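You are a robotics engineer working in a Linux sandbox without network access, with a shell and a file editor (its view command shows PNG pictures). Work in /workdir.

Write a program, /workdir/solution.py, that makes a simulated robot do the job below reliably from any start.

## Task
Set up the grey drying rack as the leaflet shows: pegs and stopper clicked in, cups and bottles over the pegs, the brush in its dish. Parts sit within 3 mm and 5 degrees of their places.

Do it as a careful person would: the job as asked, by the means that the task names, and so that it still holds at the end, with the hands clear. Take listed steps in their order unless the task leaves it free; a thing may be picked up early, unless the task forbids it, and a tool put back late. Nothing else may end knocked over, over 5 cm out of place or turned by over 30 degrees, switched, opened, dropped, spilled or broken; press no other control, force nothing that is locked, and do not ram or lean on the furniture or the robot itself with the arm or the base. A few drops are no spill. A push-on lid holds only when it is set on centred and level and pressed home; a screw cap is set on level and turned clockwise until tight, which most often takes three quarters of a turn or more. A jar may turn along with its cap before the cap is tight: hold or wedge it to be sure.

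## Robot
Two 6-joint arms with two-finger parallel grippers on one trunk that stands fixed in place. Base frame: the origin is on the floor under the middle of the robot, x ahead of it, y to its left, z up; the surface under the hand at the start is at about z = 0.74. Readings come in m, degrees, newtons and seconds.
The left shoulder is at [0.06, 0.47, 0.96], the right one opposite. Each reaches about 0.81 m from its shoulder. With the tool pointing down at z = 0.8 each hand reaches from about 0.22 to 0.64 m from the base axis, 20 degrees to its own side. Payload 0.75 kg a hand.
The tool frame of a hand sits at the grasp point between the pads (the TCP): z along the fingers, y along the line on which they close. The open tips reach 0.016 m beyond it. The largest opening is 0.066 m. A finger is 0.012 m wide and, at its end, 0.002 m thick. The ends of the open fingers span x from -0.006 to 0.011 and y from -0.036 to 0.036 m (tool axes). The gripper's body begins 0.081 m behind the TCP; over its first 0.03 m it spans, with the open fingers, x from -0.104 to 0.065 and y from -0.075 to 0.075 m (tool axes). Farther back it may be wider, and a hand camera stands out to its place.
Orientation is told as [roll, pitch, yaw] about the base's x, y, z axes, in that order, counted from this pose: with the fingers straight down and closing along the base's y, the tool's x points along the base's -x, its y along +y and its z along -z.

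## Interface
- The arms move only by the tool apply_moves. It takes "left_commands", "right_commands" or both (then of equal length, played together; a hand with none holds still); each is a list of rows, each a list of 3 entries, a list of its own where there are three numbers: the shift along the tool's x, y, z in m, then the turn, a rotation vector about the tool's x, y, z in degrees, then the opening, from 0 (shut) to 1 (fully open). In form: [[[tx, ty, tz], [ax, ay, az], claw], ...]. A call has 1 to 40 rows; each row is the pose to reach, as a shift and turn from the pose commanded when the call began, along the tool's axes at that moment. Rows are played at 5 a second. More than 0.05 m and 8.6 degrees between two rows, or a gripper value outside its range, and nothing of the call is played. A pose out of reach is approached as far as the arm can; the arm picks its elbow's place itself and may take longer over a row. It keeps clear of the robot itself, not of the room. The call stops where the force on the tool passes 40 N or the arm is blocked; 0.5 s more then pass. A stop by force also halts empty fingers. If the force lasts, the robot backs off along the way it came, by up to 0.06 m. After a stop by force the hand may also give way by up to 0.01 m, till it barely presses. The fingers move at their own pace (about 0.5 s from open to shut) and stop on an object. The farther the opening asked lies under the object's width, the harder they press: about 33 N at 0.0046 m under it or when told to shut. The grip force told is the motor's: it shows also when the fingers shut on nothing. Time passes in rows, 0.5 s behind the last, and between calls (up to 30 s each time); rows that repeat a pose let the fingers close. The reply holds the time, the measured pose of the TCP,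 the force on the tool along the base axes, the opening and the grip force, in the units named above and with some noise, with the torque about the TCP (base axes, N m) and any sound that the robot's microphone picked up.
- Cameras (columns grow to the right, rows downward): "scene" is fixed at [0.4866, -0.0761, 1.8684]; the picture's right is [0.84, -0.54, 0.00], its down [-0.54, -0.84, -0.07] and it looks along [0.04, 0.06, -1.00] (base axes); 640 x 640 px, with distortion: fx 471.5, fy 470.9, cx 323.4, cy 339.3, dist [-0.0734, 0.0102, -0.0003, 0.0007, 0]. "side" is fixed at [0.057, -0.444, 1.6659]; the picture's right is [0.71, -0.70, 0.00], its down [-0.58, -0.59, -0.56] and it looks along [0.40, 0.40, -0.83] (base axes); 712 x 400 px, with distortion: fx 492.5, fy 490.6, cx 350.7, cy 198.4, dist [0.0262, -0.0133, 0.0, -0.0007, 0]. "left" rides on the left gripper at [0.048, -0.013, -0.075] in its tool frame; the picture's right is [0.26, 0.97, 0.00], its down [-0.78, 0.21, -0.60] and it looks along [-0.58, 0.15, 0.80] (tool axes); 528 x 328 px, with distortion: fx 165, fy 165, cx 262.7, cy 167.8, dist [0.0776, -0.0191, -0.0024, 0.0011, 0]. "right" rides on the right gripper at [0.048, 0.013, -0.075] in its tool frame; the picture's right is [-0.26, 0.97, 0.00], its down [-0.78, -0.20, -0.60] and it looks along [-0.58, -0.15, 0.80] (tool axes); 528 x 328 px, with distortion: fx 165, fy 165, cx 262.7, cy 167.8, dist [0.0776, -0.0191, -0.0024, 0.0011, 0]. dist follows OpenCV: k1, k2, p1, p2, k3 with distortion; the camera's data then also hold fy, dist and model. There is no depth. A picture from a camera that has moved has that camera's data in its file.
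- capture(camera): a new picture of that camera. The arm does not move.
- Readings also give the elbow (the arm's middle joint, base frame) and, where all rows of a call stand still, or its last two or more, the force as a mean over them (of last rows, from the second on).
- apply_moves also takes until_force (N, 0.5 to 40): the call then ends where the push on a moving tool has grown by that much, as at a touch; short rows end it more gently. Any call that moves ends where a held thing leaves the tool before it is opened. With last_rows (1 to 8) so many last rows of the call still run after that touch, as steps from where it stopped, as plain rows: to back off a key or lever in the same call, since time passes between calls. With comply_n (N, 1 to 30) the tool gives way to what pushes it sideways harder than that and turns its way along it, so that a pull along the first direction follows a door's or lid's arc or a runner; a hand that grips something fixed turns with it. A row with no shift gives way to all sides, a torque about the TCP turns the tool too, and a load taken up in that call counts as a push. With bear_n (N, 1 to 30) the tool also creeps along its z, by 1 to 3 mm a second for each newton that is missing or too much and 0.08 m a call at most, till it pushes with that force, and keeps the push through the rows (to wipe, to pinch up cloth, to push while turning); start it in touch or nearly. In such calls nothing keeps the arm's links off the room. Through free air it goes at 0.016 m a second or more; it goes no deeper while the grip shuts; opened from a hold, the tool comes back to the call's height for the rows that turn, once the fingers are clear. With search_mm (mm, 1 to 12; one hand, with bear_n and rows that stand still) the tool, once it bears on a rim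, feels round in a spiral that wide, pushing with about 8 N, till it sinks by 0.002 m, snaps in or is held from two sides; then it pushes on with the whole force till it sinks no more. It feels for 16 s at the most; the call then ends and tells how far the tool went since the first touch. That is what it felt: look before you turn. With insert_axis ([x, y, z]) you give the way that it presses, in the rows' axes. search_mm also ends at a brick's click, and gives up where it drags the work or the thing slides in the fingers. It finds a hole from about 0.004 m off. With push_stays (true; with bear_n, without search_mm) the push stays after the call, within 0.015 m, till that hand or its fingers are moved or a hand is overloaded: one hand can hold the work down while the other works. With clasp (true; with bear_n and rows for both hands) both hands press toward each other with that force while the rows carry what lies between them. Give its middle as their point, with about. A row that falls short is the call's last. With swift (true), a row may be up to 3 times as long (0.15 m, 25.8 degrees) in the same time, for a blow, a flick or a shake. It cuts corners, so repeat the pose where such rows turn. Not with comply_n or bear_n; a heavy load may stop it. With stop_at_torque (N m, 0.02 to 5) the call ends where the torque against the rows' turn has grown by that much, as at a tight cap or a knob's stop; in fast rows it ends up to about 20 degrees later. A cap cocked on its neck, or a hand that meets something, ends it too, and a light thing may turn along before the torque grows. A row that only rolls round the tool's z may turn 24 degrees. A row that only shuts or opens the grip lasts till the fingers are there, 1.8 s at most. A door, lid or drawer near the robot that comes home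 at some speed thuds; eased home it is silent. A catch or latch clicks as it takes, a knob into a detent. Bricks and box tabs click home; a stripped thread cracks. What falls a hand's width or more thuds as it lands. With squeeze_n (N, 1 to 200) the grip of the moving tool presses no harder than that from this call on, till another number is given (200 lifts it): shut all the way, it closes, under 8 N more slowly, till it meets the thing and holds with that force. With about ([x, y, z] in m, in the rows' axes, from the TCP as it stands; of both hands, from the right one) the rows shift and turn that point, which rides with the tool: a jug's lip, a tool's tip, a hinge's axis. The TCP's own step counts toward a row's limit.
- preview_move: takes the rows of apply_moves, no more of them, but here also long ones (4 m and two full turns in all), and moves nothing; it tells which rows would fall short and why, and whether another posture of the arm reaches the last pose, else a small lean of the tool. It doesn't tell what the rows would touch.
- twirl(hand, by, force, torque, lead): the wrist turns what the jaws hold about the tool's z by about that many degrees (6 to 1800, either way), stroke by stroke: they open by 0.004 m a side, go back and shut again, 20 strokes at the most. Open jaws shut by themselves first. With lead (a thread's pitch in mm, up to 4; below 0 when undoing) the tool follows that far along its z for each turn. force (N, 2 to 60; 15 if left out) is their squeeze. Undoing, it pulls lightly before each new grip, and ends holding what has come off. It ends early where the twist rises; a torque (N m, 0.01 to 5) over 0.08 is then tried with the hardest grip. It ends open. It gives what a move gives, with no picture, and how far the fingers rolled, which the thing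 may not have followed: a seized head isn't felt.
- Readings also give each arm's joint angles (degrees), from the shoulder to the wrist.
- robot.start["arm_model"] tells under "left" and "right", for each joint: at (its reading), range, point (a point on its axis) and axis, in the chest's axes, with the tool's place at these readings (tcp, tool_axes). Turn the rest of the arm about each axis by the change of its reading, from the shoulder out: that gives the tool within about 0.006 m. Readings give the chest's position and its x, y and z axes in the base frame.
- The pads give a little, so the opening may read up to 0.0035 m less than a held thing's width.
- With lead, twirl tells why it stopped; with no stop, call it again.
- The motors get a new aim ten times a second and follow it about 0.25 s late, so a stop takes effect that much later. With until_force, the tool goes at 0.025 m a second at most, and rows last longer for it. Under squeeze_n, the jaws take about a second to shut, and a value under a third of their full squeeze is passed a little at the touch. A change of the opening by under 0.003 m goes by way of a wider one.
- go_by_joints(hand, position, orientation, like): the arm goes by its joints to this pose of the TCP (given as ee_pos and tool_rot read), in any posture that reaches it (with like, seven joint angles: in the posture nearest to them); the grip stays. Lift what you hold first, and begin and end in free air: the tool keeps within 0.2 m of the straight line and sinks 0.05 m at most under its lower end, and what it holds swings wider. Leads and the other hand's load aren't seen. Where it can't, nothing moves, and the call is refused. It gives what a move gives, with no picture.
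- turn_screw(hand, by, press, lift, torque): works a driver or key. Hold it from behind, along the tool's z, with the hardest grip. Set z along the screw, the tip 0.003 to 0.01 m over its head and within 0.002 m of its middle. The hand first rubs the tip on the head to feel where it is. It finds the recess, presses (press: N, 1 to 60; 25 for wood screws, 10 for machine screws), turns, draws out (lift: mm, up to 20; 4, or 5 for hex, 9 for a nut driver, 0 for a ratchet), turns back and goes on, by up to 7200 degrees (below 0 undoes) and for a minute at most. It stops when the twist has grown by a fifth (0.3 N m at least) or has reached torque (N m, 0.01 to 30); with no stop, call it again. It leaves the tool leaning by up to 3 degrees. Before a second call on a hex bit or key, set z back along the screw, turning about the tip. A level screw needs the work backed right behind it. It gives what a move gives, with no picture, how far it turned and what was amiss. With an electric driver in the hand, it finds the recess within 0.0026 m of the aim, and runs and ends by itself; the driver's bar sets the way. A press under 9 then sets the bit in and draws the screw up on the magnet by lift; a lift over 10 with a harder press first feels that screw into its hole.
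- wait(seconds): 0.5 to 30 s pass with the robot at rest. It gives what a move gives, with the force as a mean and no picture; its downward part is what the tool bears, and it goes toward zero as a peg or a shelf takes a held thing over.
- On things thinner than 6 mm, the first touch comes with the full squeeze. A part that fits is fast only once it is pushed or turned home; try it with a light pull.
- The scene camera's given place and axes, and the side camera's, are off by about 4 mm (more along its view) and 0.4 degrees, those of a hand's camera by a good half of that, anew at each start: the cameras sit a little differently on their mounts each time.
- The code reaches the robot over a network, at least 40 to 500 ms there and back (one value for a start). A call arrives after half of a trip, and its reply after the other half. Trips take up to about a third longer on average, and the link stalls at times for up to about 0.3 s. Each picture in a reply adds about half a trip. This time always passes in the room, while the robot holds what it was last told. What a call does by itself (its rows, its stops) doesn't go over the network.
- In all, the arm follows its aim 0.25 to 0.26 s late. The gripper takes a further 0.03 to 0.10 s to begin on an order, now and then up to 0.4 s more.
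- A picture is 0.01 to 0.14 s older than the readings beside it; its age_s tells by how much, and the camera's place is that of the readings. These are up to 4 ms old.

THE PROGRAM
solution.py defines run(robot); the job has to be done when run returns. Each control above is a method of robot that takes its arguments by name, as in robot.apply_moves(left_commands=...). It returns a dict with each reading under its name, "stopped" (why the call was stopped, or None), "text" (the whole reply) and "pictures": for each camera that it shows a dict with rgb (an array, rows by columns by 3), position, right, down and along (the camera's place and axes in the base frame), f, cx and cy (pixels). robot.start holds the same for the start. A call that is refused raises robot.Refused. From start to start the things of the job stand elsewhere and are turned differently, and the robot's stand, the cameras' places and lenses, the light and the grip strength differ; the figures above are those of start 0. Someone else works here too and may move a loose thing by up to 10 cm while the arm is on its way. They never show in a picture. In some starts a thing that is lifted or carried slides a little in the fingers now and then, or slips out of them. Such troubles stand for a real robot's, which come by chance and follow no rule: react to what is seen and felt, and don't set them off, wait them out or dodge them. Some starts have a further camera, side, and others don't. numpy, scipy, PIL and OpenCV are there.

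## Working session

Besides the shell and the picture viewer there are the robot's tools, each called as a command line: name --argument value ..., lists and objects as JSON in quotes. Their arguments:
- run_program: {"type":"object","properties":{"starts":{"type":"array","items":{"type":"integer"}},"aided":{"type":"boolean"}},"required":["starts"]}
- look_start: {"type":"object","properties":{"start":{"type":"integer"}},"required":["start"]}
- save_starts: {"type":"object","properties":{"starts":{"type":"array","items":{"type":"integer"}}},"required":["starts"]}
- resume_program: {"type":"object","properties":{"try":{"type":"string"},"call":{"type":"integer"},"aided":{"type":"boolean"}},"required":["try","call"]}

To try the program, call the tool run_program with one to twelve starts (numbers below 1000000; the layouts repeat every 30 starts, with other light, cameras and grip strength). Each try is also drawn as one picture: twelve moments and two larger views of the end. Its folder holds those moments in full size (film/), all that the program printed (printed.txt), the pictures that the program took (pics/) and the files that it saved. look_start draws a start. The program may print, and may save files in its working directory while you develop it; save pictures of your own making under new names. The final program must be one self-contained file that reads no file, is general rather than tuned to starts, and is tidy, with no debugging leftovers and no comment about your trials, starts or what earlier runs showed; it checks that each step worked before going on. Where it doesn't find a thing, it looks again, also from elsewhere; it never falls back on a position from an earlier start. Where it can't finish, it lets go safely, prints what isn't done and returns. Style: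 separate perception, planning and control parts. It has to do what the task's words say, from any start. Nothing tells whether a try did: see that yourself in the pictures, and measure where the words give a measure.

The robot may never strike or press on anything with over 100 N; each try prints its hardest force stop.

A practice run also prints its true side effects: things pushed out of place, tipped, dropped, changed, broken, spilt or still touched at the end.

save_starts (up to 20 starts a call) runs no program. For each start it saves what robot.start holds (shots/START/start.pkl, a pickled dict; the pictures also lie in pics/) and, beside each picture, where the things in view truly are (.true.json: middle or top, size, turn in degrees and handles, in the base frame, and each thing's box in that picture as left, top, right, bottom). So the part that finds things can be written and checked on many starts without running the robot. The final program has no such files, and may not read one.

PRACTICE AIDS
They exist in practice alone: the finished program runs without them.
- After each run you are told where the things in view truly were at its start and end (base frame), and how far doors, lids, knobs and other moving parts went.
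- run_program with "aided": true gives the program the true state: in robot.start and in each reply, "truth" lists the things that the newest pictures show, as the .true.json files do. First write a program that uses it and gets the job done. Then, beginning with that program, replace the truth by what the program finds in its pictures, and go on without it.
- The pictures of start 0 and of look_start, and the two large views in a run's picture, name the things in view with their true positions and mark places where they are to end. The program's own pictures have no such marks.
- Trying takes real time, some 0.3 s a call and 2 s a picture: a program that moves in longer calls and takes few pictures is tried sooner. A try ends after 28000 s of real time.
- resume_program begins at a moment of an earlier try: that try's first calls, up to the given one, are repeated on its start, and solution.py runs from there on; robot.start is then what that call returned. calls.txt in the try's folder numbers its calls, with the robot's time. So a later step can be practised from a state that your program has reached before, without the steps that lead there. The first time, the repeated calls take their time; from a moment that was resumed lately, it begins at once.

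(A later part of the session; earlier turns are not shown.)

```bash
cd /workdir; cat src/45_skills.py
```

```text
# ----------------------------------------------------------------------------
# Skills: single actions, each guided and checked by the cameras
# ----------------------------------------------------------------------------

class Trouble(Exception):
    """A step has not worked."""


class Load:
    """A part in a hand; grip is its pose in the tool's frame."""

    def __init__(self, plan, shape, grip):
        self.plan, self.arm, self.shape, self.grip = plan, plan.arm, shape, grip

    @property
    def pose(self):
        return self.arm.pose @ self.grip

    def tool_for(self, target):
        """The tool's pose that brings the part to a target pose."""
        R = target.R @ tool_axes(self.plan.put_azimuth, self.plan.tilt)
        R = rot_between(R @ self.grip.axis, target.axis) @ R
        return Pose(target.p - R @ self.grip.p, R)

    def is_held(self):
        return self.arm.gap > 0.5 * self.shape.grip_width

    def points(self):
        return np.vstack([hand_points(self.arm.gap), self.grip.apply(solid_points(self.shape))])


class Skills:
    def __init__(self, rig, world):
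        self.rig, self.world = rig, world
        self.load = None

    # --- moving about

    @staticmethod
    def rest_pose(arm):
        return Pose([0.25, 0.42 * arm.sign, 0.98], tool_axes(0, 0))

    def move(self, arm, *waypoints, speed=FAST):
        stopped = self.rig.move(arm, *waypoints, speed=speed)
        if stopped:
            raise Trouble(f"the {arm.side} arm {stopped}")

    def travel(self, arm, goal):
        """Go to a pose over all that stands in the way, the other arm having made room."""
        for other in self.rig.arms:
            if other is not arm:
                self.park(other)
        self.cross(arm, goal)

    def cross(self, arm, goal):
        points = self.load.points() if self.load and self.load.arm is arm else hand_points(arm.gap)
        self.move(arm, *plan_route(arm, arm.pose, goal, points, TABLE_Z + 0.035, self.world.obstacles()))

    def park(self, arm):
        if np.linalg.norm(arm.pose.p - self.rest_pose(arm).p) > 0.04:
            self.cross(arm, self.rest_pose(arm))

    def open(self, arm):
        if arm.opening < 1:
            self.rig.set_gap(arm, FULL_GAP)

    # --- calibration

    def find_fingers(self, arm):
        """Measure where the camera sits on the hand, from the open fingers against the bare table."""
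        self.open(arm)
        for y in (0.3, 0.2, 0.4):
            self.travel(arm, Pose([0.27, y * arm.sign, 0.9], tool_axes(0, -10)))
            view = View(self.rig.picture(arm.side), arm.calibration.stated_mount)
            fit = fit_pose(view, lambda pose: finger_marks(view, pose, arm.gap), Pose(), [0.003] * 3 + [1e-5] * 3, 8, (5, 3, 2))
            note("fingers", mm(fit.pose.p), fit.support)  # DEV
            if fit.good(0.6):
                arm.calibration.mount = arm.calibration.stated_mount.shifted(-fit.pose.p)
                return

    def calibrate(self, arm):
        """Look at the bare rack from several sides, to learn where the arm truly is."""
        world, balances = self.world, []
        calibration = arm.calibration = arm.calibration.afresh()
        for x, y, z, azimuth, tilt in ((-0.12, 0.06, 0.88, 0, 0), (-0.09, 0.10, 0.86, -40, 5), (-0.14, 0.05, 0.84, 0, 30),
                                       (-0.06, 0.05, 0.86, -45, 35), (-0.20, -0.04, 0.83, -30, 25),
                                       (-0.07, 0.13, 0.85, -70, 20), (-0.22, 0.12, 0.82, -20, 20),
                                       (-0.04, 0.03, 0.81, -45, 45)):
            goal = Pose([world.rack.p[0] + x, y * arm.sign, z], tool_axes(azimuth * arm.sign, tilt))
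            self.travel(arm, within_reach(arm, goal))
            view = self.rig.hand_view(arm)
            if len(calibration.sightings) < 3:
                view.pose = aim_at_studs(view, world.rack.apply(np.c_[STUDS, np.full(len(STUDS), 0.007)])) or view.pose
            spread = [0.005] * 3 + [0.02] * 3
            fit = fit_pose(view, lambda pose: rack_marks(view, pose, world.on_rack(), ribs=False), world.rack, spread, 6, (4, 3))
            fit = fit_pose(view, lambda pose: rack_marks(view, pose, world.on_rack()), world.rack, spread, 0, (3, 2, 2), fit.pose)
            note("cal", arm.side, pstr(world.rack.step_to(fit.pose)), "%.2f" % fit.support, fit.count)  # DEV
            if fit.good(0.6, 80):
                calibration.learn(arm.q, view.pose, fit, world.rack, np.zeros(6))
                balances.append(grey_balance(view, fit.pose))
        self.park(arm)
        before = world.rack
        self.locate_rack()
        if np.linalg.norm(world.rack.p - before.p) > 0.003 or len(balances) < 5:
            raise Trouble(f"the {arm.side} hand's camera cannot make out the rack")
        world.rack = before
        self.rig.gains[arm.side] = np.median(balances, 0)

    def centre_on_arms(self):
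        """What both calibrations put down to the arms' bases is the scene camera's error: move it there."""
        shift = np.mean([arm.calibration.base for arm in self.rig.arms], 0) * [1, 1, 0]
        for arm in self.rig.arms:
            arm.calibration.base[:] -= shift
        self.rig.scene_shift -= shift
        self.world.rack = self.world.rack.shifted(-shift)

    # --- looking

    def locate_rack(self):
        """Find the rack afresh in a scene picture, which is handed back."""
        world, view = self.world, self.rig.scene_view()
        fits = [fit_rack(view, guess, world.on_rack(), 0.01, 3, ribs=False)
                for guess in (world.rack, find_rack(view, world.on_rack())) if guess]
        fit = max(fits, key=lambda fit: fit.support, default=Fit(None))
        note("rack located", [(mm(fit.pose.p), round(fit.pose.yaw, 1), round(fit.support, 2)) for fit in fits])  # DEV
        if not fit.good(0.5):
            raise Trouble("the rack cannot be made out")
        world.rack = lying_flat(fit.pose)
        return view

    def look_for(self, shape):
        """The loose parts of a kind; if none is seen, it looks again with the hands away, then from the hands."""
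        rig, world = self.rig, self.world
        world.survey(rig.scene_view())
        if not world.loose_of(shape):
            for arm in rig.arms:
                self.park(arm)
            world.survey(rig.scene_view())
        for arm in rig.arms:
            for x, y, azimuth, tilt in ((0.24, 0.36, 0, -10), (0.52, 0.36, 0, 10), (0.26, 0.1, -60, 0), (0.45, 0.13, -30, 15)):
                if not world.loose_of(shape):
                    self.travel(arm, within_reach(arm, Pose([x, y * arm.sign, 0.96], tool_axes(azimuth * arm.sign, tilt))))
                    world.survey(rig.hand_view(arm), adding=True)
        if not world.loose_of(shape):
            world.dismissed.clear()
            raise Trouble(f"the {shape.name} is not in sight")
        return world.loose_of(shape)

    def sight_rack(self, view, doubt, hiding=()):
        """Refine the rack's place from a hand's picture if it shows enough of it, some things hiding a part."""
        world = self.world
        cover = cover_of(view, world.loose_things() + list(hiding), 3)
        if sum(map(len, rack_marks(view, world.rack, world.on_rack(), cover))) < 60:
            note("rack out of sight")  # DEV
            return
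        fit = fit_rack(view, world.rack, world.on_rack(), doubt, int(4 + 600 * doubt), cover)
        note("rack seen", pstr(lying_flat(world.rack).step_to(fit.pose)), "%.2f" % fit.support, fit.count)  # DEV
        shot("rack", view, rack_marks(view, fit.pose, world.on_rack(), cover))  # DEV
        if not fit.good(0.5, 25):
            raise Trouble("the rack is not where it was")
        world.rack = fit.pose

    def recognise(self, arm, thing, doubtful=False):
        """Find a loose thing near its supposed place in a hand's picture, however it lies; tell whether it is there."""
        world, shape, view = self.world, thing.shape, self.rig.hand_view(arm)
        cover = cover_before(view, thing.pose, world.obstacles(thing))
        fit = fit_loose(view, shape, thing.pose, 0.01, 14, cover)
        note("take", shape.name, pstr(thing.pose.step_to(fit.pose)), "%.2f" % fit.support, fit.count)  # DEV
        if doubtful or not fit.good(0.75, 20):
            hidden = cover | cover_of(view, [item for item in world.obstacles(thing) if item[0].colour == shape.colour])
            rating, pose = find_fallen(view, shape, thing.middle[:2], hidden, world.ground_at)
            other = fit_loose(view, shape, pose, 0.003, 0, cover)
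            note("or", mm(pose.p), "lean %.0f to %.0f" % (pose.lean, heading(pose.axis)), "rating %.2f support %.2f" % (rating, other.support))  # DEV
            if rating > 0 and other.support > fit.support + (0.0 if doubtful else 0.15):
                fit = other
        shot("take", view, [solid_marks(view, shape, fit.pose, cover)])  # DEV
        if fit.good(0.45, 20):
            thing.pose = untwisted(fit.pose)
        return fit.good(0.45, 20)

    def examine(self, thing, looks):
        """Find out from close by how a thing lies, by two of some (arm, tool pose) looks."""
        seen = 0
        for arm, look in looks:
            self.open(arm)
            self.travel(arm, look)
            seen += self.recognise(arm, thing, doubtful=True)
            if seen == 2:
                break
        if not seen:
            self.world.dismiss(thing)
            raise Trouble(f"the {thing.shape.name} is not where it seemed to be")

    def follow(self, arm, thing, doubt, search):
        """Refine a loose thing's pose from a hand's picture; tell by how much its place has changed."""
        view, shape, before = self.rig.hand_view(arm), thing.shape, thing.middle
        cover = cover_before(view, thing.pose, self.world.obstacles(thing))
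        fit = fit_loose(view, shape, thing.pose, doubt, search, cover)
        note("take", shape.name, pstr(thing.pose.step_to(fit.pose)), "%.2f" % fit.support, fit.count)  # DEV
        shot("take", view, [solid_marks(view, shape, fit.pose, cover)])  # DEV
        if not fit.good(0.45, 20):
            raise Trouble(f"the {shape.name} is not where it was")
        thing.pose = Pose(fit.pose.p, rot_between(thing.pose.axis, fit.pose.axis) @ thing.pose.R)
        return np.linalg.norm(thing.middle - before)

    def sight_load(self):
        """Measure how the held part sits in the fingers, where it may have slid; the picture is handed back."""
        load = self.load
        arm, shape = load.arm, load.shape
        if not load.is_held():
            raise Trouble(f"the {shape.name} is not in the hand")
        view, tool = self.rig.hand_view(arm), arm.pose
        guess = load.pose
        cover = cover_before(view, guess, [item for item in self.world.obstacles() if item[0] in (DISH, RING)])
        fit = fit_solid(view, shape, guess, [0.0015, 0.0015, 0.002] + [0.02] * 3, 4, cover)
        if not fit.good(0.8, 20):
            slides = [tool.R @ [x, 0, z] for x in (0, -0.006, 0.006) for z in (0, -0.005, 0.005, 0.011)]
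            slid = fit_solid(view, shape, guess, [0.003] * 3 + [0.08] * 3, 6, cover, slides)
            fit = slid if slid.support > fit.support + 0.12 else fit
        note("held", pstr(guess.step_to(fit.pose)), "%.2f" % fit.support, fit.count, "gap", mm(arm.gap))  # DEV
        shot("held", view, [solid_marks(view, shape, fit.pose, cover)])  # DEV
        if fit.good(0.45, 20):
            load.grip = tool.inverse() @ fit.pose
        return view

    def inspect(self, thing, plan):
        """Measure a part that stands on the rack, from where a plan would grip it; give its fit on the rack."""
        world, arm, shape = self.world, plan.arm, thing.shape
        post = backed_off(grasp_pose(shape, Pose(thing.pose.p), plan.put_azimuth, plan.tilt), stand_off(shape, plan.tilt))
        if np.linalg.norm(arm.pose.step_to(post) * [1, 1, 1, 0.1, 0.1, 0.1]) > 0.02:
            self.travel(arm, post)
        view, seat = self.rig.hand_view(arm), world.rack.inverse() @ thing.pose
        self.sight_rack(view, 0.003, [(shape, thing.pose.raised(0.003))])
        place = world.place_of(seat)
        cover = cover_before(view, place, world.obstacles(thing))
        fit = fit_solid(view, shape, place, [0.003, 0.003, 0.0003] + [1e-4] * 3, 6, cover)
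        askew = fit_solid(view, shape, place, [0.003] * 3 + [0.06, 0.06, 1e-4], 8, cover, np.outer([0, 0.004, 0.008], UP))
        note("inspect", shape.name, pstr(place.step_to(fit.pose)), "%.2f" % fit.support, "| free", pstr(place.step_to(askew.pose)), "%.2f" % askew.support)  # DEV
        if askew.support > fit.support + 0.15:
            fit = askew
        shot("result", view, [solid_marks(view, shape, fit.pose, cover)])  # DEV
        if not fit.good(0.4, 20):
            raise Trouble(f"the {shape.name} is not on its place")
        thing.pose = untwisted(fit.pose)
        return world.rack.inverse() @ fit.pose

    # --- taking and putting

    def take(self, thing, plan):
        """Grip a loose thing; tell whether it has, or has found it lying otherwise than the plan supposed."""
        rig, arm, shape, supposed = self.rig, plan.arm, thing.shape, thing.pose
        back = stand_off(shape, plan.tilt)

        def grasp():
            return grasp_pose(shape, thing.pose, plan.take_azimuth, plan.tilt)

        self.open(arm)
        self.travel(arm, backed_off(grasp(), back))
        if not self.recognise(arm, thing):
            self.world.dismiss(thing)
            raise Trouble(f"the {shape.name} is not where it was")
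        shift = np.linalg.norm(thing.pose.p - supposed.p)
        if shift > 0.02 or angle_between(thing.pose.axis, supposed.axis) > (15 if supposed.lean > 1 else 1):
            return False
        thing.pose.R = rot_between(supposed.axis, thing.pose.axis) @ supposed.R
        if shift > 0.006:
            self.move(arm, backed_off(grasp(), back), speed=STEADY)
            self.follow(arm, thing, 0.005, 8)
        gap = opening_for(shape, supposed.lean > 1)
        if gap < FULL_GAP:
            rig.set_gap(arm, gap)
        rig.settle(arm, backed_off(grasp(), back), max((gap - shape.grip_width) / 8, 0.0015), 0.005)
        self.move(arm, backed_off(grasp(), 0.002), speed=SLOW)
        if self.follow(arm, thing, 0.002, 5) > 0.005:
            raise Trouble(f"the {shape.name} has moved")
        rig.settle(arm, grasp(), 0.0014, 0.002, 3)
        note("at grasp", pstr(grasp().step_to(arm.pose)))  # DEV
        rig.set_gap(arm, 0.0)
        note("gap", mm(arm.gap), "expected", mm(shape.grip_width), pstr(grasp().step_to(arm.pose)))  # DEV
        if not -0.006 < arm.gap - shape.grip_width < 0.004:
            raise Trouble(f"the fingers have not closed on the {shape.name}")
        grip = arm.pose.inverse() @ thing.pose
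        grip.p[1] -= (grip.p + shape.grip_height * grip.axis)[1]
        self.world.vacate(thing)
        self.load = Load(plan, shape, grip)
        return True

    def lift_clear(self):
        """Lift the held part off the table, or clear of what it may stand over on the rack."""
        load = self.load
        rise = TRAY_Z + 0.02 - load.pose.apply(solid_points(load.shape))[:, 2].min()
        if self.world.over_rack(load.pose.p):
            rise += WAY_IN[load.shape][0]
        if rise > 0:
            self.move(load.arm, within_reach(load.arm, load.arm.pose.raised(rise)), speed=STEADY)
        fault(self, "lifted")  # DEV

    def aim_at(self, seat, doubt):
        """Measure the held part against the rack; give the tool's pose that puts it on its seat."""
        load = self.load
        self.sight_rack(self.sight_load(), doubt, [(load.shape, load.pose)])
        return load.tool_for(self.world.place_of(seat))

    def bring_over(self, seat):
        """Carry the held part over its seat and lower it until it is nearly there."""
        load = self.load
        arm, (lift, near) = load.arm, WAY_IN[load.shape]
        self.travel(arm, load.tool_for(self.world.place_of(seat)).raised(lift + HOVER))
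        fault(self, "over")  # DEV
        goal = self.aim_at(seat, 0.004)
        self.move(arm, Pose([*goal.p[:2], arm.pose.p[2]], goal.R), goal.raised(near), speed=2 * SLOW)

    def set_down(self, goal, across=0.0007, highest=0.005):
        """Lower the held part until the tool is at goal, let go and draw back; the part is handed back."""
        load, arm, shape = self.load, self.load.arm, self.load.shape
        self.rig.settle(arm, goal.raised(0.0012), across, 0.0015, 6)
        note("set down", pstr(goal.step_to(arm.pose)), force(arm))  # DEV
        if not load.is_held():
            raise Trouble(f"the {shape.name} is not in the hand")
        if arm.pose.p[2] > goal.p[2] + highest:
            raise Trouble(f"the {shape.name} does not go down")
        self.open(arm)
        note("released", pstr(goal.step_to(arm.pose)))  # DEV
        pose = untwisted(goal @ load.grip)
        if pose.lean < shape.tipping_lean:
            pose = Pose(pose.p - shape.depth_under(0, pose.lean) * UP)
        thing, self.load = Thing(shape, pose), None
        self.world.loose.append(thing)
        self.move(arm, backed_off(arm.pose, stand_off(shape, load.plan.tilt)), speed=2 * SLOW)
        return thing

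    def put_on_table(self):
        """Carry the held part to its plan's target and set it down there; the part is handed back."""
        load = self.load
        self.lift_clear()
        self.travel(load.arm, load.tool_for(load.plan.target).raised(HOVER + 0.008))
        self.sight_load()
        return self.set_down(load.tool_for(load.plan.target), 0.004, HOVER)

    def start_in(self, seat, offset):
        """Push a held part that clicks in a little way onto its seat and let go; None if it does not go on."""
        rig, load = self.rig, self.load
        arm, started = load.arm, CLICK[load.shape][0]
        goal = self.aim_at(seat, 0.002).shifted(offset)
        rig.settle(arm, goal.raised(WAY_IN[load.shape][1]), 0.001, 0.003)
        for depth in (0.0025, 0.0055, 0.0085):
            rig.bear_down(arm, goal.raised(started - depth), goal.p[2] + started)
            note("started", pstr(goal.step_to(arm.pose)), force(arm))  # DEV
            if not load.is_held():
                raise Trouble(f"the {load.shape.name} is not in the hand")
            if arm.pose.p[2] < goal.p[2] + started:
                rig.set_gap(arm, load.shape.grip_width + 0.009)
                thing, self.load = Thing(load.shape, self.world.place_of(seat)), None
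                self.world.loose.append(thing)
                return thing
        self.move(arm, goal.raised(WAY_IN[load.shape][1] + 0.003), speed=SLOW)
        return None

    def press_home(self, shape, place, plan, offset):
        """Press a started part in with the fingertips, on its flange or its top; give how high they stopped."""
        rig, arm, (started, ledge, gap) = self.rig, plan.arm, CLICK[shape]
        R = tool_axes(plan.put_azimuth, plan.tilt)
        home = Pose(place.p + offset + ledge * UP - R @ TIP_CORNER, R)
        if arm.opening == 1:
            rig.set_gap(arm, shape.grip_width + 0.009)
        rig.settle(arm, home.raised(started + 0.005), 0.002, 0.003)
        rig.set_gap(arm, gap)
        bias = np.zeros(3)
        for depth in (-0.003, 0.002, 0.007, 0.011, 0.015, 0.019, 0.023):
            stopped = rig.bear_down(arm, home.raised(-depth).shifted(bias), min(arm.pose.p[2], home.p[2] + 0.007))
            miss = home.step_to(arm.pose)
            note("press", mm(depth), mm(bias), pstr(miss), force(arm), mm(arm.gap))  # DEV
            if stopped or rig.clicked or np.hypot(*miss[:2]) > 0.005 or miss[2] < -0.003:
                break
            bias[:2] -= 0.5 * miss[:2]
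        rig.move(arm, home.raised(0.008), speed=2 * SLOW)
        self.open(arm)
        grasp = grasp_pose(shape, place, plan.put_azimuth, plan.tilt)
        self.move(arm, backed_off(grasp, stand_off(shape, plan.tilt)), speed=STEADY)
        return miss[2]

    # --- sliding the rack

    def draw_rack(self, goal):
        """Pinch the middle of the front rim and draw the rack to goal."""
        rig, world, arm = self.rig, self.world, self.rig.left

        def pinch(rack):
            R = tool_axes(rack.yaw - 90, 10)
            return Pose(rack.apply([0.002 - RACK_HALF[0], 0, 0.0015]) - R @ TIP_MIDDLE, R)

        rig.set_gap(arm, 0.02)
        self.travel(arm, pinch(world.rack).raised(0.025))
        self.sight_rack(rig.hand_view(arm), 0.004)
        rig.settle(arm, pinch(world.rack).raised(0.009), 0.003, 0.003)
        rig.settle(arm, pinch(world.rack), 0.003, 0.001)
        rig.set_gap(arm, 0.0)
        note("pinched", pstr(pinch(world.rack).step_to(arm.pose)), force(arm), mm(arm.gap))  # DEV
        lead = np.zeros(3)
        for _ in range(5):
            if arm.gap < 0.002:
                break
            rig.move(arm, pinch(goal).shifted(lead), speed=0.05, free=False)
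            miss = (arm.pose.p - pinch(goal).p) * [1, 1, 0]
            note("draw", pstr(pinch(goal).step_to(arm.pose)), force(arm), mm(arm.gap))  # DEV
            if np.linalg.norm(miss) < 0.005:
                break
            lead = np.clip(lead - 0.9 * miss, -0.06, 0.06)
        rig.move(arm, arm.pose, speed=SLOW, free=False)
        rig.set_gap(arm, 0.014)
        self.move(arm, arm.pose.raised(0.04), speed=STEADY)
        self.open(arm)
        self.park(arm)
        self.locate_rack()

    def push_rack(self, shift):
        """Push the rack along in one slow stroke, the open fingers of one hand against its front wall."""
        rig, world, arm = self.rig, self.world, self.rig.left

        def against(gap):
            R = tool_axes(world.rack.yaw, 5)
            return Pose(world.rack.apply([-RACK_HALF[0] - 0.0095 - gap, 0.033, -0.007]) - R @ TIP_MIDDLE, R)

        self.open(arm)
        self.travel(arm, against(0.016).raised(0.03))
        self.sight_rack(rig.hand_view(arm), 0.004)
        rig.settle(arm, against(0.01), 0.002, 0.0015)
        note("push from", pstr(against(0).step_to(arm.pose)), force(arm))  # DEV
        rig.move(arm, against(0).shifted(shift), speed=0.025, free=False)
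        note("pushed", mm(shift), pstr(against(0).shifted(shift).step_to(arm.pose)), force(arm))  # DEV
        self.move(arm, arm.pose.shifted([-0.025, 0, 0.004]), arm.pose.shifted([-0.04, 0, 0.07]), speed=STEADY)
        world.rack = world.rack.shifted(shift)
        self.park(arm)
        self.locate_rack()
```

```bash
cd /workdir; cat src/50_job.py; cat dev/devlib.py dev/lib0.py dev/ed.py dev/build.py
```

```text
# ----------------------------------------------------------------------------
# The job
# ----------------------------------------------------------------------------

WORK_PLACE = Pose([0.39, -0.005, TABLE_Z + RACK_FLOOR])
PLACING = (0.0016, 0.0018, 0.002, 0.0023)       # how far off its seat a part may be, at each further look
CHECKING = (0.0024, 0.0018, 0.002, 0.0023)
SWINGS = (0, 0, 30, -30, 55, -55)               # how far the grasps are varied at each attempt


class Job:
    def __init__(self, robot):
        self.rig, self.world = Rig(robot), World()
        self.skills = Skills(self.rig, self.world)
        self.rack_home = None
        self.swing = 0

    def do(self):
        if self.rack_home: return self.go_on()  # DEV
        self.get_ready()
        checkpoint(self, "ready")  # DEV
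        for shape in (DISH, BRUSH):
            self.persist(self.ferry, shape)
        self.go_on()  # DEV

    def go_on(self):  # DEV
        self.assemble()
        report(self, "assembled")  # DEV
        self.check_all()
        checkpoint(self, "checked")  # DEV
        report(self, "checked")  # DEV
        self.persist(self.return_rack)
        report(self, "returned")  # DEV

    # --- when things go wrong

    def persist(self, step, *arguments):
        """Do a step, clearing up and trying again a little differently if it goes wrong."""
        for attempt, self.swing in enumerate(SWINGS, 1):
            try:
                return step(*arguments)
            except Trouble as trouble:
                note("TROUBLE", trouble)  # DEV
                if attempt == len(SWINGS):
                    raise
                print(f"Trying again, because {trouble}.")
                self.recover()

    def recover(self):
        """Free the hands, take them out of the way and find the rack and the parts again."""
        for _ in range(3):
            try:
                self.free_hands()
                self.world.survey(self.skills.locate_rack())
                return
            except Trouble as trouble:
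                note("TROUBLE in recovery", trouble)  # DEV
                print(f"Clearing up again, because {trouble}.")

    def free_hands(self):
        skills, load = self.skills, self.skills.load
        if load and load.is_held():
            planner = GraspPlanner(self.world, load.shape)
            for spot in planner.any_spots():
                way = planner.best_azimuth(load.arm, spot, load.plan.tilt, 0.03)
                if way:
                    load.plan.target, load.plan.put_azimuth = spot, way[1]
                    break
            skills.put_on_table()
        skills.load = None
        for arm in self.rig.arms:
            if arm.pose.p[2] < 0.9:
                skills.open(arm)
                skills.move(arm, backed_off(arm.pose, 0.04), speed=STEADY)
            skills.park(arm)
            skills.open(arm)

    # --- getting ready

    def get_ready(self):
        rig, skills = self.rig, self.skills
        for arm in rig.arms:
            rig.go_by_joints(arm, skills.rest_pose(arm))
        self.persist(self.first_look)
        for arm in rig.arms:
            self.persist(skills.find_fingers, arm)
            self.persist(skills.calibrate, arm)
        skills.centre_on_arms()
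        self.rack_home = self.world.rack

    def first_look(self):
        view = self.skills.locate_rack()
        self.rig.gains["scene"] = grey_balance(view, self.world.rack)
        self.world.survey(self.rig.scene_view())

    # --- moving parts about

    def planner(self, thing):
        return GraspPlanner(self.world, thing.shape, thing, self.swing)

    def choose(self, things, targets, lift, arms):
        """Of some upright things the one easiest to bring to one of some targets: (thing, plan or None)."""
        chosen, best = things[0], None
        for thing in things:
            plan = self.planner(thing).transfer(arms, thing.pose, targets, lift)
            if plan and (not best or plan.cost < best.cost):
                chosen, best = thing, plan
            if best and best.cost < 2:
                break
        if best: note("PLAN", chosen.shape.name, mm(chosen.pose.p), best.arm.side, best.tilt, round(best.take_azimuth), round(best.put_azimuth), "cost %.1f" % best.cost)  # DEV
        return chosen, best

    def pick(self, things, targets, lift, arms):
        """Grip the one of some things that is easiest to bring to a target, first righting or shifting it if need be."""
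        for _ in range(6):
            if things[0].fallen:
                things = [self.right(things[0])]
                continue
            thing, plan = self.choose(things, targets, lift, arms)
            if not plan:
                thing = self.relay(thing, targets, lift, arms)
            elif self.skills.take(thing, plan):
                return plan
            things = [thing]
        raise Trouble(f"the {things[0].shape.name} cannot be picked up")

    def right(self, thing):
        """Stand a fallen part up or, where that takes two grips, lay it ready; it is handed back."""
        arms, planner = self.rig.arms, self.planner(thing)
        self.skills.examine(thing, planner.looks(arms, thing.pose))
        if not thing.fallen:
            return thing
        return self.carry(thing, planner.righting(arms, thing.pose) or planner.laying_ready(arms, thing.pose))

    def relay(self, thing, targets, lift, arms):
        """Bring a part to a spot from which it can be taken to one of the targets; it is handed back."""
        planner = self.planner(thing)
        spots = [spot for spot in planner.any_spots() if planner.transfer(arms, spot, targets, lift)]
        return self.carry(thing, planner.transfer(self.rig.arms, thing.pose, spots))

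    def carry(self, thing, plan):
        if not plan:
            raise Trouble(f"there is no way to move the {thing.shape.name}")
        note("CARRY", thing.shape.name, mm(thing.pose.p), "lean %.0f to %.0f" % (thing.pose.lean, heading(thing.pose.axis)), plan.arm.side, plan.tilt, round(plan.take_azimuth), round(plan.put_azimuth), mm(plan.target.p), "lean %.0f cost %.1f" % (plan.target.lean, plan.cost))  # DEV
        return self.skills.put_on_table() if self.skills.take(thing, plan) else thing

    def set_aside(self, thing, spots, arm):
        self.pick([thing], self.planner(thing).free_spots(spots), 0.03, [arm])
        self.skills.put_on_table()

    def ferry(self, shape):
        """Pass a part across the table to the right arm, which alone can reach its place on the rack."""
        rig = self.rig
        for _ in range(4):
            thing = self.skills.look_for(shape)[0]
            if thing.pose.p[1] < -0.2:
                return
            if thing.pose.p[1] > 0.1:
                self.set_aside(thing, MIDDLE_SPOTS, rig.left)
            else:
                self.set_aside(thing, SIDE_SPOTS * [1, -1], rig.right)
        raise Trouble(f"the {shape.name} cannot be brought across")

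    def fetch_rack(self):
        """Draw the rack to where both arms reach all of it, first taking things out of its way."""
        world, rig = self.world, self.rig
        world.survey(rig.scene_view())
        for thing in list(world.loose):
            if in_way_of_rack(thing.shape, thing.pose, world.rack, WORK_PLACE):
                arm = rig.left if thing.shape in CLICK else rig.right
                self.set_aside(thing, SIDE_SPOTS * [1, arm.sign], arm)
        self.skills.draw_rack(WORK_PLACE)
        if np.linalg.norm(world.rack.p - WORK_PLACE.p) > 0.025:
            raise Trouble("the rack has not come along")

    # --- fitting the parts

    def assemble(self):
        while self.world.steps_left():
            checkpoint(self, "step %d" % len(self.world.fitted))  # DEV
            self.persist(self.fit_part, *self.world.steps_left()[0])

    def fit_part(self, shape, seat):
        world, skills = self.world, self.skills
        if np.linalg.norm(world.rack.p - WORK_PLACE.p) > 0.025 and all(part in CLICK for part, _ in world.fitted):
            self.fetch_rack()
        place = world.place_of(seat)
        for thing in world.loose:
            if thing.shape is shape and shape not in CLICK and np.linalg.norm((thing.pose.p - place.p)[:2]) < 0.006:
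                if thing.pose.lean < 20:
                    return self.set_right(thing, seat, None, CHECKING)
        plan = self.pick(skills.look_for(shape), [place], WAY_IN[shape][0] + HOVER, self.rig.arms)
        skills.lift_clear()
        skills.bring_over(seat)
        if shape in CLICK:
            self.click_in(shape, seat, plan)
        else:
            self.set_right(skills.set_down(skills.aim_at(seat, 0.002)), seat, plan, PLACING)

    def click_in(self, shape, seat, plan):
        world, skills = self.world, self.skills
        self.rig.clicked = False
        for reach in (0.0, 0.0, -0.0025, 0.0025):
            thing = skills.start_in(seat, rot_z(plan.put_azimuth) @ [reach, 0, 0])
            if thing:
                break
        else:
            raise Trouble(f"the {shape.name} does not go on")
        offset = np.zeros(3)
        for _ in range(4):
            height = skills.press_home(shape, world.place_of(seat), plan, offset)
            if self.rig.clicked:
                return world.fit(thing, seat)
            seen = skills.inspect(thing, plan)
            if abs(height) < 0.001 and seen.lean < 1 and np.linalg.norm(seen.p - seat.p) < 0.001:
                return world.fit(thing, seat)
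            offset = -0.003 * unit(world.rack.R @ seen.axis * [1, 1, 0]) * (seen.lean > 1)
        raise Trouble(f"the {shape.name} does not click in")

    def set_right(self, thing, seat, plan, tolerances):
        """Check a part that stands at its seat, and shift it until it sits right."""
        world, skills, shape = self.world, self.skills, thing.shape
        if not plan or plan.tilt > 30 or shape.height > 0.1:
            plan = self.planner(thing).transfer(self.rig.arms, Pose(thing.pose.p), [world.place_of(seat)], 0.005)
        if not plan:
            raise Trouble(f"there is no way to reach the {shape.name}")
        for look, tolerance in enumerate(tolerances, 1):
            seen = skills.inspect(thing, plan)
            miss = seen.p - seat.p
            note("RESULT", shape.name, mm(miss), "lean %.1f" % seen.lean)  # DEV
            if np.hypot(*miss[:2]) < tolerance and miss[2] < 0.002 and seen.lean < 3:
                return world.fit(thing, Pose([*seen.p[:2], seat.p[2]]))
            shifting = Transfer(plan.arm, plan.tilt, plan.put_azimuth - thing.pose.yaw, plan.put_azimuth, plan.target)
            if look < len(tolerances) and skills.take(thing, shifting):
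                skills.move(plan.arm, plan.arm.pose.raised(0.005), speed=SLOW)
                thing = skills.set_down(skills.aim_at(seat, 0.0015))
        raise Trouble(f"the {shape.name} does not sit right")

    def check_all(self):
        """Look once more at each part that only stands on the rack, in case a later one has shifted it."""
        world = self.world
        for shape, seat in [(shape, seat) for shape, seat in world.fitted if shape not in CLICK and shape is not DISH]:
            world.unfit(shape, seat)
            self.assemble()

    def return_rack(self):
        """Push the rack back, as far as needed: each centimetre may shift what stands on it."""
        way = self.rack_home.p - self.world.rack.p
        if np.linalg.norm(way) > 0.04:
            self.skills.push_rack(way - 0.02 * unit(way))
        if np.linalg.norm(self.rack_home.p - self.world.rack.p) > 0.04:
            raise Trouble("the rack is not back in its place")


def run(robot):
    robot = spy(robot)  # DEV
    job = Job(robot)
    job = resumed(job)  # DEV
    try:
        job.do()
    except Trouble as trouble:
        job.recover()
        print(f"Stopped, because {trouble}.")
        print("Not done:", ", ".join(shape.name for shape, _ in job.world.steps_left()) or "putting the rack back")
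import pickle, time, os
np.set_printoptions(precision=2, suppress=True, linewidth=220)
class Spy:
    """Wraps the robot: counts calls, logs replies."""
    def __init__(s, robot): s.r=robot; s.start=robot.start; s.Refused=robot.Refused; s.n=0; s.last=robot.start
    def __getattr__(s, name):
        def call(**kw):
            rep=getattr(s.r,name)(**kw); s.n+=1
            if name=='capture' and 'truth' in rep:
                with open('truth.jsonl','a') as f: print(json.dumps([s.n,rep['truth']]),file=f)
            if name!='capture':
                s.last=rep
                extra=[l for l in rep['text'].split('\n') if not l.startswith(('clock','left_','right_','chest','left joints','right joints','stops so far'))]
                if extra or rep['stopped']: note('   reply',name,rep['stopped'],extra)
            return rep
        return call
_LOG=[]; _SPY=[None]
def note(*a):
    if not _LOG: _LOG.append(open('log.txt','w'))
    s=_SPY[0]
    print('%4d %6.1f'%(s.n,s.last['clock']) if s else '',*a,file=_LOG[0],flush=True)
def spy(robot):
    _SPY[0]=Spy(robot); return _SPY[0]
def mm(v): return (np.asarray(v)*1000).round(1)
def pstr(step): return '%s %s'%(mm(step[:3]),np.degrees(step[3:]).round(1))
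def force(arm): return _SPY[0].last[arm.side+'_wrist_force']
def shot(name,view,groups,sc=2):
    im=cv2.resize((255*np.clip(view.rgb/255,0,1)**.75).astype(np.uint8)[...,::-1],None,fx=sc,fy=sc,interpolation=cv2.INTER_CUBIC)
    for m in groups:
        if not len(m): continue
        o,t=m.measure(view,2)
        for p,oo,tt in zip(m.pixels,o,t): cv2.circle(im,tuple(np.rint((p+0.5)*sc-0.5).astype(int)),1,(0,220,0) if abs(oo)<0.9 and tt>0.15 else (0,0,255),-1)
    if view.width==528: im=im[::-1,::-1].copy()
    cv2.putText(im,'%d %s'%(_SPY[0].n,name),(5,22),0,0.7,(0,255,255),2)
    os.makedirs('shots',exist_ok=True); cv2.imwrite('shots/%04d_%s.jpg'%(_SPY[0].n,name.replace(' ','_')),im,[1,85])

class _P(pickle.Pickler):
    def persistent_id(s,o):
        if isinstance(o,Spy): return ('spy',)
        if isinstance(o,(type,Shape)):
            for k,v in globals().items():
                if v is o: return ('g',k)
class _U(pickle.Unpickler):
    def persistent_load(s,i): return _SPY[0] if i[0]=='spy' else globals()[i[1]]
def checkpoint(job,name=''):
    os.makedirs('ck',exist_ok=True); _P(open('ck/%d.pkl'%_SPY[0].n,'wb')).dump(job); note('CHECKPOINT',_SPY[0].n,name)
def restore(robot,run,n):
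    spy(robot).n=n
    return _U(open('/workdir/runs/%s/ck/%d.pkl'%(run,n),'rb')).load()

def record(arm):
    l=_SPY[0].last
    with open('statics.txt','a') as f: print(_SPY[0].n,arm.sign,*arm.q,*arm.aim,*l[arm.side+'_wrist_force'],*l[arm.side+'_ft_torque'],file=f)

RESUME=None
def resumed(job):
    if not RESUME: return job
    _SPY[0].n=RESUME[1]
    return _U(open('/workdir/runs/%s/ck/%d.pkl'%RESUME,'rb')).load()


import json
def truth_errors(things):
    """Errors of parts in the rack's frame, from a truth list."""
    rack=[t for t in things if 'rack' in t['name']]
    if not rack: return 'no rack'
    R=Pose([*rack[0]['centre'][:2],0],rot_z(rack[0]['yaw']+90)); seats=np.array([p for _,p in LEAFLET])[:,:2]
    near=lambda t,R:(lambda d:d[np.argmin(np.linalg.norm(d,axis=1))])(R.inverse().apply(t['centre'])[:2]-seats)
    pegs=[t for t in things if 'peg' in t['name'] and np.linalg.norm(near(t,R))<0.006]
    for _ in range(3):
        if len(pegs)>2:
            x=least_squares(lambda x:np.r_[np.ravel([near(t,R.nudged(np.r_[x[:2],0,0,0,x[2]])) for t in pegs]),(R.p[:2]+x[:2]-rack[0]['centre'][:2])],np.zeros(3)).x
            R=R.nudged(np.r_[x[:2],0,0,0,x[2]])
    return 'rack %s %.1f | '%(mm(R.p[:2]),R.yaw)+' '.join('%s%s%s'%(t['name'].split()[0][:3],mm(near(t,R)),'' if not t['tilt'] else 'T%d'%t['tilt']) for t in things if 'rack' not in t['name'] and t not in pegs)
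def report(job,name):
    if 'truth' not in _SPY[0].start: return
    for a in job.rig.arms: job.skills.park(a)
    t=truth_errors(_SPY[0].capture(camera='scene')['truth']); note('TRUTH',name,t)

FAULTS={}
def fault(skills,where):
    """FAULTS: start -> [(shape name, which pick of it, mode)]"""
    start=int(os.getcwd().rsplit('start',1)[1].split('_')[0]); load=skills.load; rig=skills.rig; arm=load.arm; w=skills.world
    if not w.over_rack(load.plan.target.p): return
    done=sum(s is load.shape for s,_ in w.fitted)
    for f in FAULTS.get(start,[]):
        if f[0]==load.shape.name and f[1]==done and (where=='over')==(f[2]=='over'):
            FAULTS[start].remove(f); rng=np.random.default_rng(start*100+len(w.fitted))
            goal=load.tool_for(load.plan.target).raised(WAY_IN[load.shape][0]+HOVER)
            if f[2]=='mid':
                path=along([arm.pose]+plan_route(arm,arm.pose,goal,load.points(),TABLE_Z+0.035,w.obstacles()))
                rig.move(arm,path[0].raised(0.0),speed=STEADY)
                k=int(len(path)*rng.uniform(0.15,0.85)); rig.play({arm:arm.aims_along(path[:k+1])})
            if f[2]=='tumble':
                pts=solid_points(load.shape)
                for _ in range(300):
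                    xy=np.array([rng.uniform(0.25,0.62),arm.sign*rng.uniform(0.2,0.45),TRAY_Z]); lean=min(load.shape.tipping_lean+18,66)
                    tool=resting(load.shape,xy+0.012*UP,lean,rng.uniform(0,360))@Pose(R=rot_z(rng.uniform(0,360)))@load.grip.inverse()
                    if arm.stretch(tool)<0.58 and arm.reaches(tool) and turn_between(tool.R,easy_axes(arm,tool.p))<100 and room_for(np.vstack([load.points(),hand_points(FULL_GAP)]),[tool],w.obstacles())>0.025 and tool.apply(hand_points(FULL_GAP))[:,2].min()>TRAY_Z+0.012: break
                else: note('FAULT no pose'); return
                skills.cross(arm,tool)
            note('FAULT',f,mm(load.pose.p),'lean %.0f to %.0f'%(load.pose.lean,heading(load.pose.axis)))
            rig.set_gap(arm,FULL_GAP); rig.move(arm,within_reach(arm,backed_off(arm.pose,0.04).raised(0.03+0.4*load.shape.height)),speed=STEADY); rig.set_gap(arm,0.0)
            if 'truth' in _SPY[0].start:
                for a in rig.arms: skills.park(a)
                note('FAULT truth',[(t['name'],t['centre'],t['tilt']) for t in _SPY[0].capture(camera='scene')['truth'] if t['tilt']])
            return
import numpy as np, cv2, pickle, json, glob
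from scipy.spatial.transform import Rotation
from scipy.optimize import least_squares
np.set_printoptions(precision=2,suppress=True,linewidth=200)
EDGE_NOISE=1.0
for f in sorted(glob.glob('/workdir/src/*.py')): exec(compile(open(f).read(),f,'exec'))
def start(s): return pickle.load(open(f'/workdir/shots/{s}/start.pkl','rb'))
def truth(s):
    th={}
    for f in glob.glob(f'/workdir/shots/{s}/pics/*.true.json'):
        for t in json.load(open(f))['things']: th[(t['name'],tuple(t['centre']))]=t
    return list(th.values())
def draw(view,groups,sc=3,box=None,gamma=0.7,dots=None):
    im=(255*np.clip(view.rgb/255,0,1)**gamma).astype(np.uint8)[...,::-1]
    im=cv2.resize(im,None,fx=sc,fy=sc,interpolation=cv2.INTER_CUBIC)
    cs,_=cv2.findContours(cv2.resize(view.blind,None,fx=sc,fy=sc,interpolation=cv2.INTER_NEAREST),cv2.RETR_LIST,cv2.CHAIN_APPROX_SIMPLE); cv2.drawContours(im,cs,-1,(255,0,255),1)
    for m in groups:
        if not len(m): continue
        o,t=m.measure(view,2)
        for p,oo,tt in zip(m.pixels,o,t):
            cv2.circle(im,tuple(np.rint((p+0.5)*sc-0.5).astype(int)),1,(0,255,0) if abs(oo)<0.7 and tt>0.15 else (0,0,255),-1)
    if box is not None: im=im[max(0,int(box[1]*sc)):int(box[3]*sc),max(0,int(box[0]*sc)):int(box[2]*sc)]
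    return im
def tile(ims,cols):
    H=max(i.shape[0] for i in ims);W=max(i.shape[1] for i in ims)
    ims=[cv2.copyMakeBorder(i,0,H-i.shape[0],0,W-i.shape[1],cv2.BORDER_CONSTANT) for i in ims]
    while len(ims)%cols: ims.append(np.zeros_like(ims[0]))
    return np.vstack([np.hstack(ims[i:i+cols]) for i in range(0,len(ims),cols)])
def load(path):
    d=json.load(open(path+'.json')); d['rgb']=cv2.imread(path+'.png')[...,::-1]; return d
class _U(pickle.Unpickler):
    def persistent_load(s,i): return None if i[0]=='spy' else globals()[i[1]]
def restore(run,n): return _U(open('/workdir/runs/%s/ck/%d.pkl'%(run,n),'rb')).load()
def note(*a): print(*a)
def mm(v): return (np.asarray(v)*1000).round(1)
def pstr(step): return '%s %s'%(mm(step[:3]),np.degrees(step[3:]).round(1))
def shot(*a): pass
def pic_of(run,call):
    """picture file taken by capture call number `call`"""
    caps=[int(l.split()[0]) for l in open(f'/workdir/runs/{run}/calls.txt') if 'capture' in l]
    fs=sorted({f[:-5] for f in glob.glob(f'/workdir/runs/{run}/pics/*.json') if not f.split('/')[-1].startswith('000') and 'true' not in f},key=lambda f:int(f.split('/')[-1].split('_')[0]))
    return fs[caps.index(call)]
def view_at(job,run,call,gap=0.066):
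    f=pic_of(run,call); p=load(f)
    if f.endswith('scene'): return View(p,gains=job.rig.gains['scene'])
    arm=job.rig.left if f.endswith('left') else job.rig.right
    job.rig.picture=lambda c:p; arm.gap=gap; arm.q=arm.chain.rest.copy()
    return job.rig.hand_view(arm)
def sub(path,old,new,count=1):
    p='/workdir/src/'+path if not path.startswith('/') else path
    s=open(p).read(); assert s.count(old)>=1,('MISSING',path,old[:70]); assert count!=1 or s.count(old)==1,('MANY',path,old[:70])
    open(p,'w').write(s.replace(old,new))
def cut(path,first,after,new):
    """replace from `first` up to (not including) `after`; after=None: to the end"""
    p='/workdir/src/'+path; s=open(p).read(); i=s.index(first); j=len(s) if after is None else s.index(after,i+1)
    open(p,'w').write(s[:i]+new+s[j:])
import glob,sys,re
# build.py final | build.py dev [extra.py]
mode=sys.argv[1]
parts=[open(f).read().rstrip('\n')+'\n' for f in sorted(glob.glob('/workdir/src/*.py'))]
if mode=='final':
    out='\n\n'.join(parts); out='\n'.join(l for l in out.split('\n') if not l.endswith('# DEV'))
    out=re.sub(r'\n{4,}','\n\n\n',out)
else:
    out='\n\n'.join(parts[:1]+[open('/workdir/dev/devlib.py').read()]+parts[1:]+[open(f).read() if f.endswith('.py') else 'RESUME=(%r,%s)'%tuple(f.split('@')) for f in sys.argv[2:]])
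compile(out,'solution.py','exec'); open('/workdir/solution.py','w').write(out); print(out.count('\n'),'lines')
```

```bash
cd /workdir; cat tmp/rt.py; grep -nE "TROUBLE|PLAN|reply|CHECKPOINT|FAULT" runs/013_start21/log.txt | grep -v "heard" | sed -n '28,60p' | cut -c1-330; ls runs/013_start21; tail -3 runs/013_start21/calls.txt | cut -c1-300
```

```text
exec(open('/workdir/dev/lib0.py').read())
job=restore('013_start21',530); w=job.world; arm=job.rig.right
print(np.degrees(arm.chain.limits).T)
thing=w.loose_of(PINK_BOTTLE)[0]; seat=w.steps_left()[0][1]
_,plan=job.choose([thing],[w.place_of(seat)],0.112,job.rig.arms)
g=grasp_pose(thing.shape,thing.pose,plan.take_azimuth,plan.tilt); load=Load(plan,thing.shape,g.inverse()@thing.pose); w.loose.remove(thing); arm.gap=.055
start=g.raised(0.02); goal=load.tool_for(plan.target).raised(0.112)
route=plan_route(arm,start,goal,load.points(),TABLE_Z+0.035,w.obstacles())
q=arm.chain.inverse(start,arm.chain.rest+[0.5,0,0,0,0,0]*np.array(1.0))
for p in along([start]+route,0.04):
    q=arm.calibration.joints_for(p,q); print(mm(p.p),np.degrees(q).round(0))
244: 402  737.1 CHECKPOINT 402 step 11
245: 403  737.1 PLAN blue cup [ 422.7 -420.2  744. ] right 20 8 58 cost 0.0
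270: 436  793.4 CHECKPOINT 436 step 12
271: 437  793.4 PLAN orange cup [ 431.4 -253.3  744. ] right 20 30 53 cost 0.0
285: 454  823.5 CHECKPOINT 454 step 13
286: 455  823.5 PLAN orange cup [ 518.1 -258.2  744. ] right 25 55 68 cost 0.7
300: 473  857.2 CHECKPOINT 473 step 14
301: 474  857.2 PLAN yellow cup [ 514. -342.  744.] right 20 46 65 cost 0.5
315: 491  891.2 CHECKPOINT 491 step 15
316: 492  891.2 PLAN blue cup [ 509.3 -425.5  744. ] right 20 6 60 cost 0.0
330: 513  930.2 CHECKPOINT 513 step 16
331: 514  930.2 PLAN brush [ 314.9 -389.1  740. ] right 15 18 42 cost 0.0
345: 530  959.6 CHECKPOINT 530 step 17
346: 531  959.6 PLAN pink bottle [ 633.5 -410.2  744. ] right 50 -24 56 cost 3.8
351: 542  983.0    reply apply_moves None ['right hand out of reach, approached as far as the arm can: row 8 (row 8: joint 6 at its end (1 is at the shoulder); short by 0.007 m and 3.0 degrees)']
352: 542  983.0 TROUBLE the right arm has stopped (out of reach)
353: 543  984.2    reply apply_moves None ['right hand out of reach, approached as far as the arm can: row 1 (row 1: joint 6 at its end (1 is at the shoulder); short by 0.004 m and 2.0 degrees)']
354: 543  984.2 TROUBLE in recovery the right arm has stopped (out of reach)
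355: 544  985.3    reply apply_moves None ['right hand out of reach, approached as far as the arm can: row 1 (row 1: joint 6 at its end (1 is at the shoulder); short by 0.004 m and 2.0 degrees)']
356: 544  985.3 TROUBLE in recovery the right arm has stopped (out of reach)
357: 545  986.4    reply apply_moves None ['right hand out of reach, approached as far as the arm can: row 1 (row 1: joint 6 at its end (1 is at the shoulder); short by 0.005 m and 2.0 degrees)']
358: 545  986.4 TROUBLE in recovery the right arm has stopped (out of reach)
359: 547  988.9    reply apply_moves None ["right hand out of reach, approached as far as the arm can: row 3 (row 3: the arm can't take that pose from this posture; short by 0.021 m and 4.0 degrees)"]
360: 547  988.9 TROUBLE the right arm has stopped (out of reach)
361: 548  990.1    reply apply_moves None ["right hand out of reach, approached as far as the arm can: row 1 (row 1: the arm can't take that pose from this posture; short by 0.007 m and 2.0 degrees)"]
362: 548  990.1 TROUBLE in recovery the right arm has stopped (out of reach)
363: 549  991.2    reply apply_moves None ["right hand out of reach, approached as far as the arm can: row 1 (row 1: the arm can't take that pose from this posture; short by 0.008 m and 3.0 degrees)"]
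364: 549  991.2 TROUBLE in recovery the right arm has stopped (out of reach)
365: 550  992.4    reply apply_moves None ["right hand out of reach, approached as far as the arm can: row 1 (row 1: the arm can't take that pose from this posture; short by 0.009 m and 3.0 degrees)"]
366: 550  992.4 TROUBLE in recovery the right arm has stopped (out of reach)
367: 552  994.5    reply apply_moves None ["right hand out of reach, approached as far as the arm can: row 1 (row 1: the arm can't take that pose from this posture; short by 0.013 m and 3.0 degrees)"]
368: 552  994.5 TROUBLE the right arm has stopped (out of reach)
369: 553  995.6    reply apply_moves None ["right hand out of reach, approached as far as the arm can: row 1 (row 1: the arm can't take that pose from this posture; short by 0.009 m and 4.0 degrees)"]
calls.txt
ck
film
film.png
log.txt
pics
printed.txt
shots
solution.py
truth.jsonl
591 1076.3 s apply_moves
592 1077.5 s apply_moves
593 1078.6 s apply_moves
```

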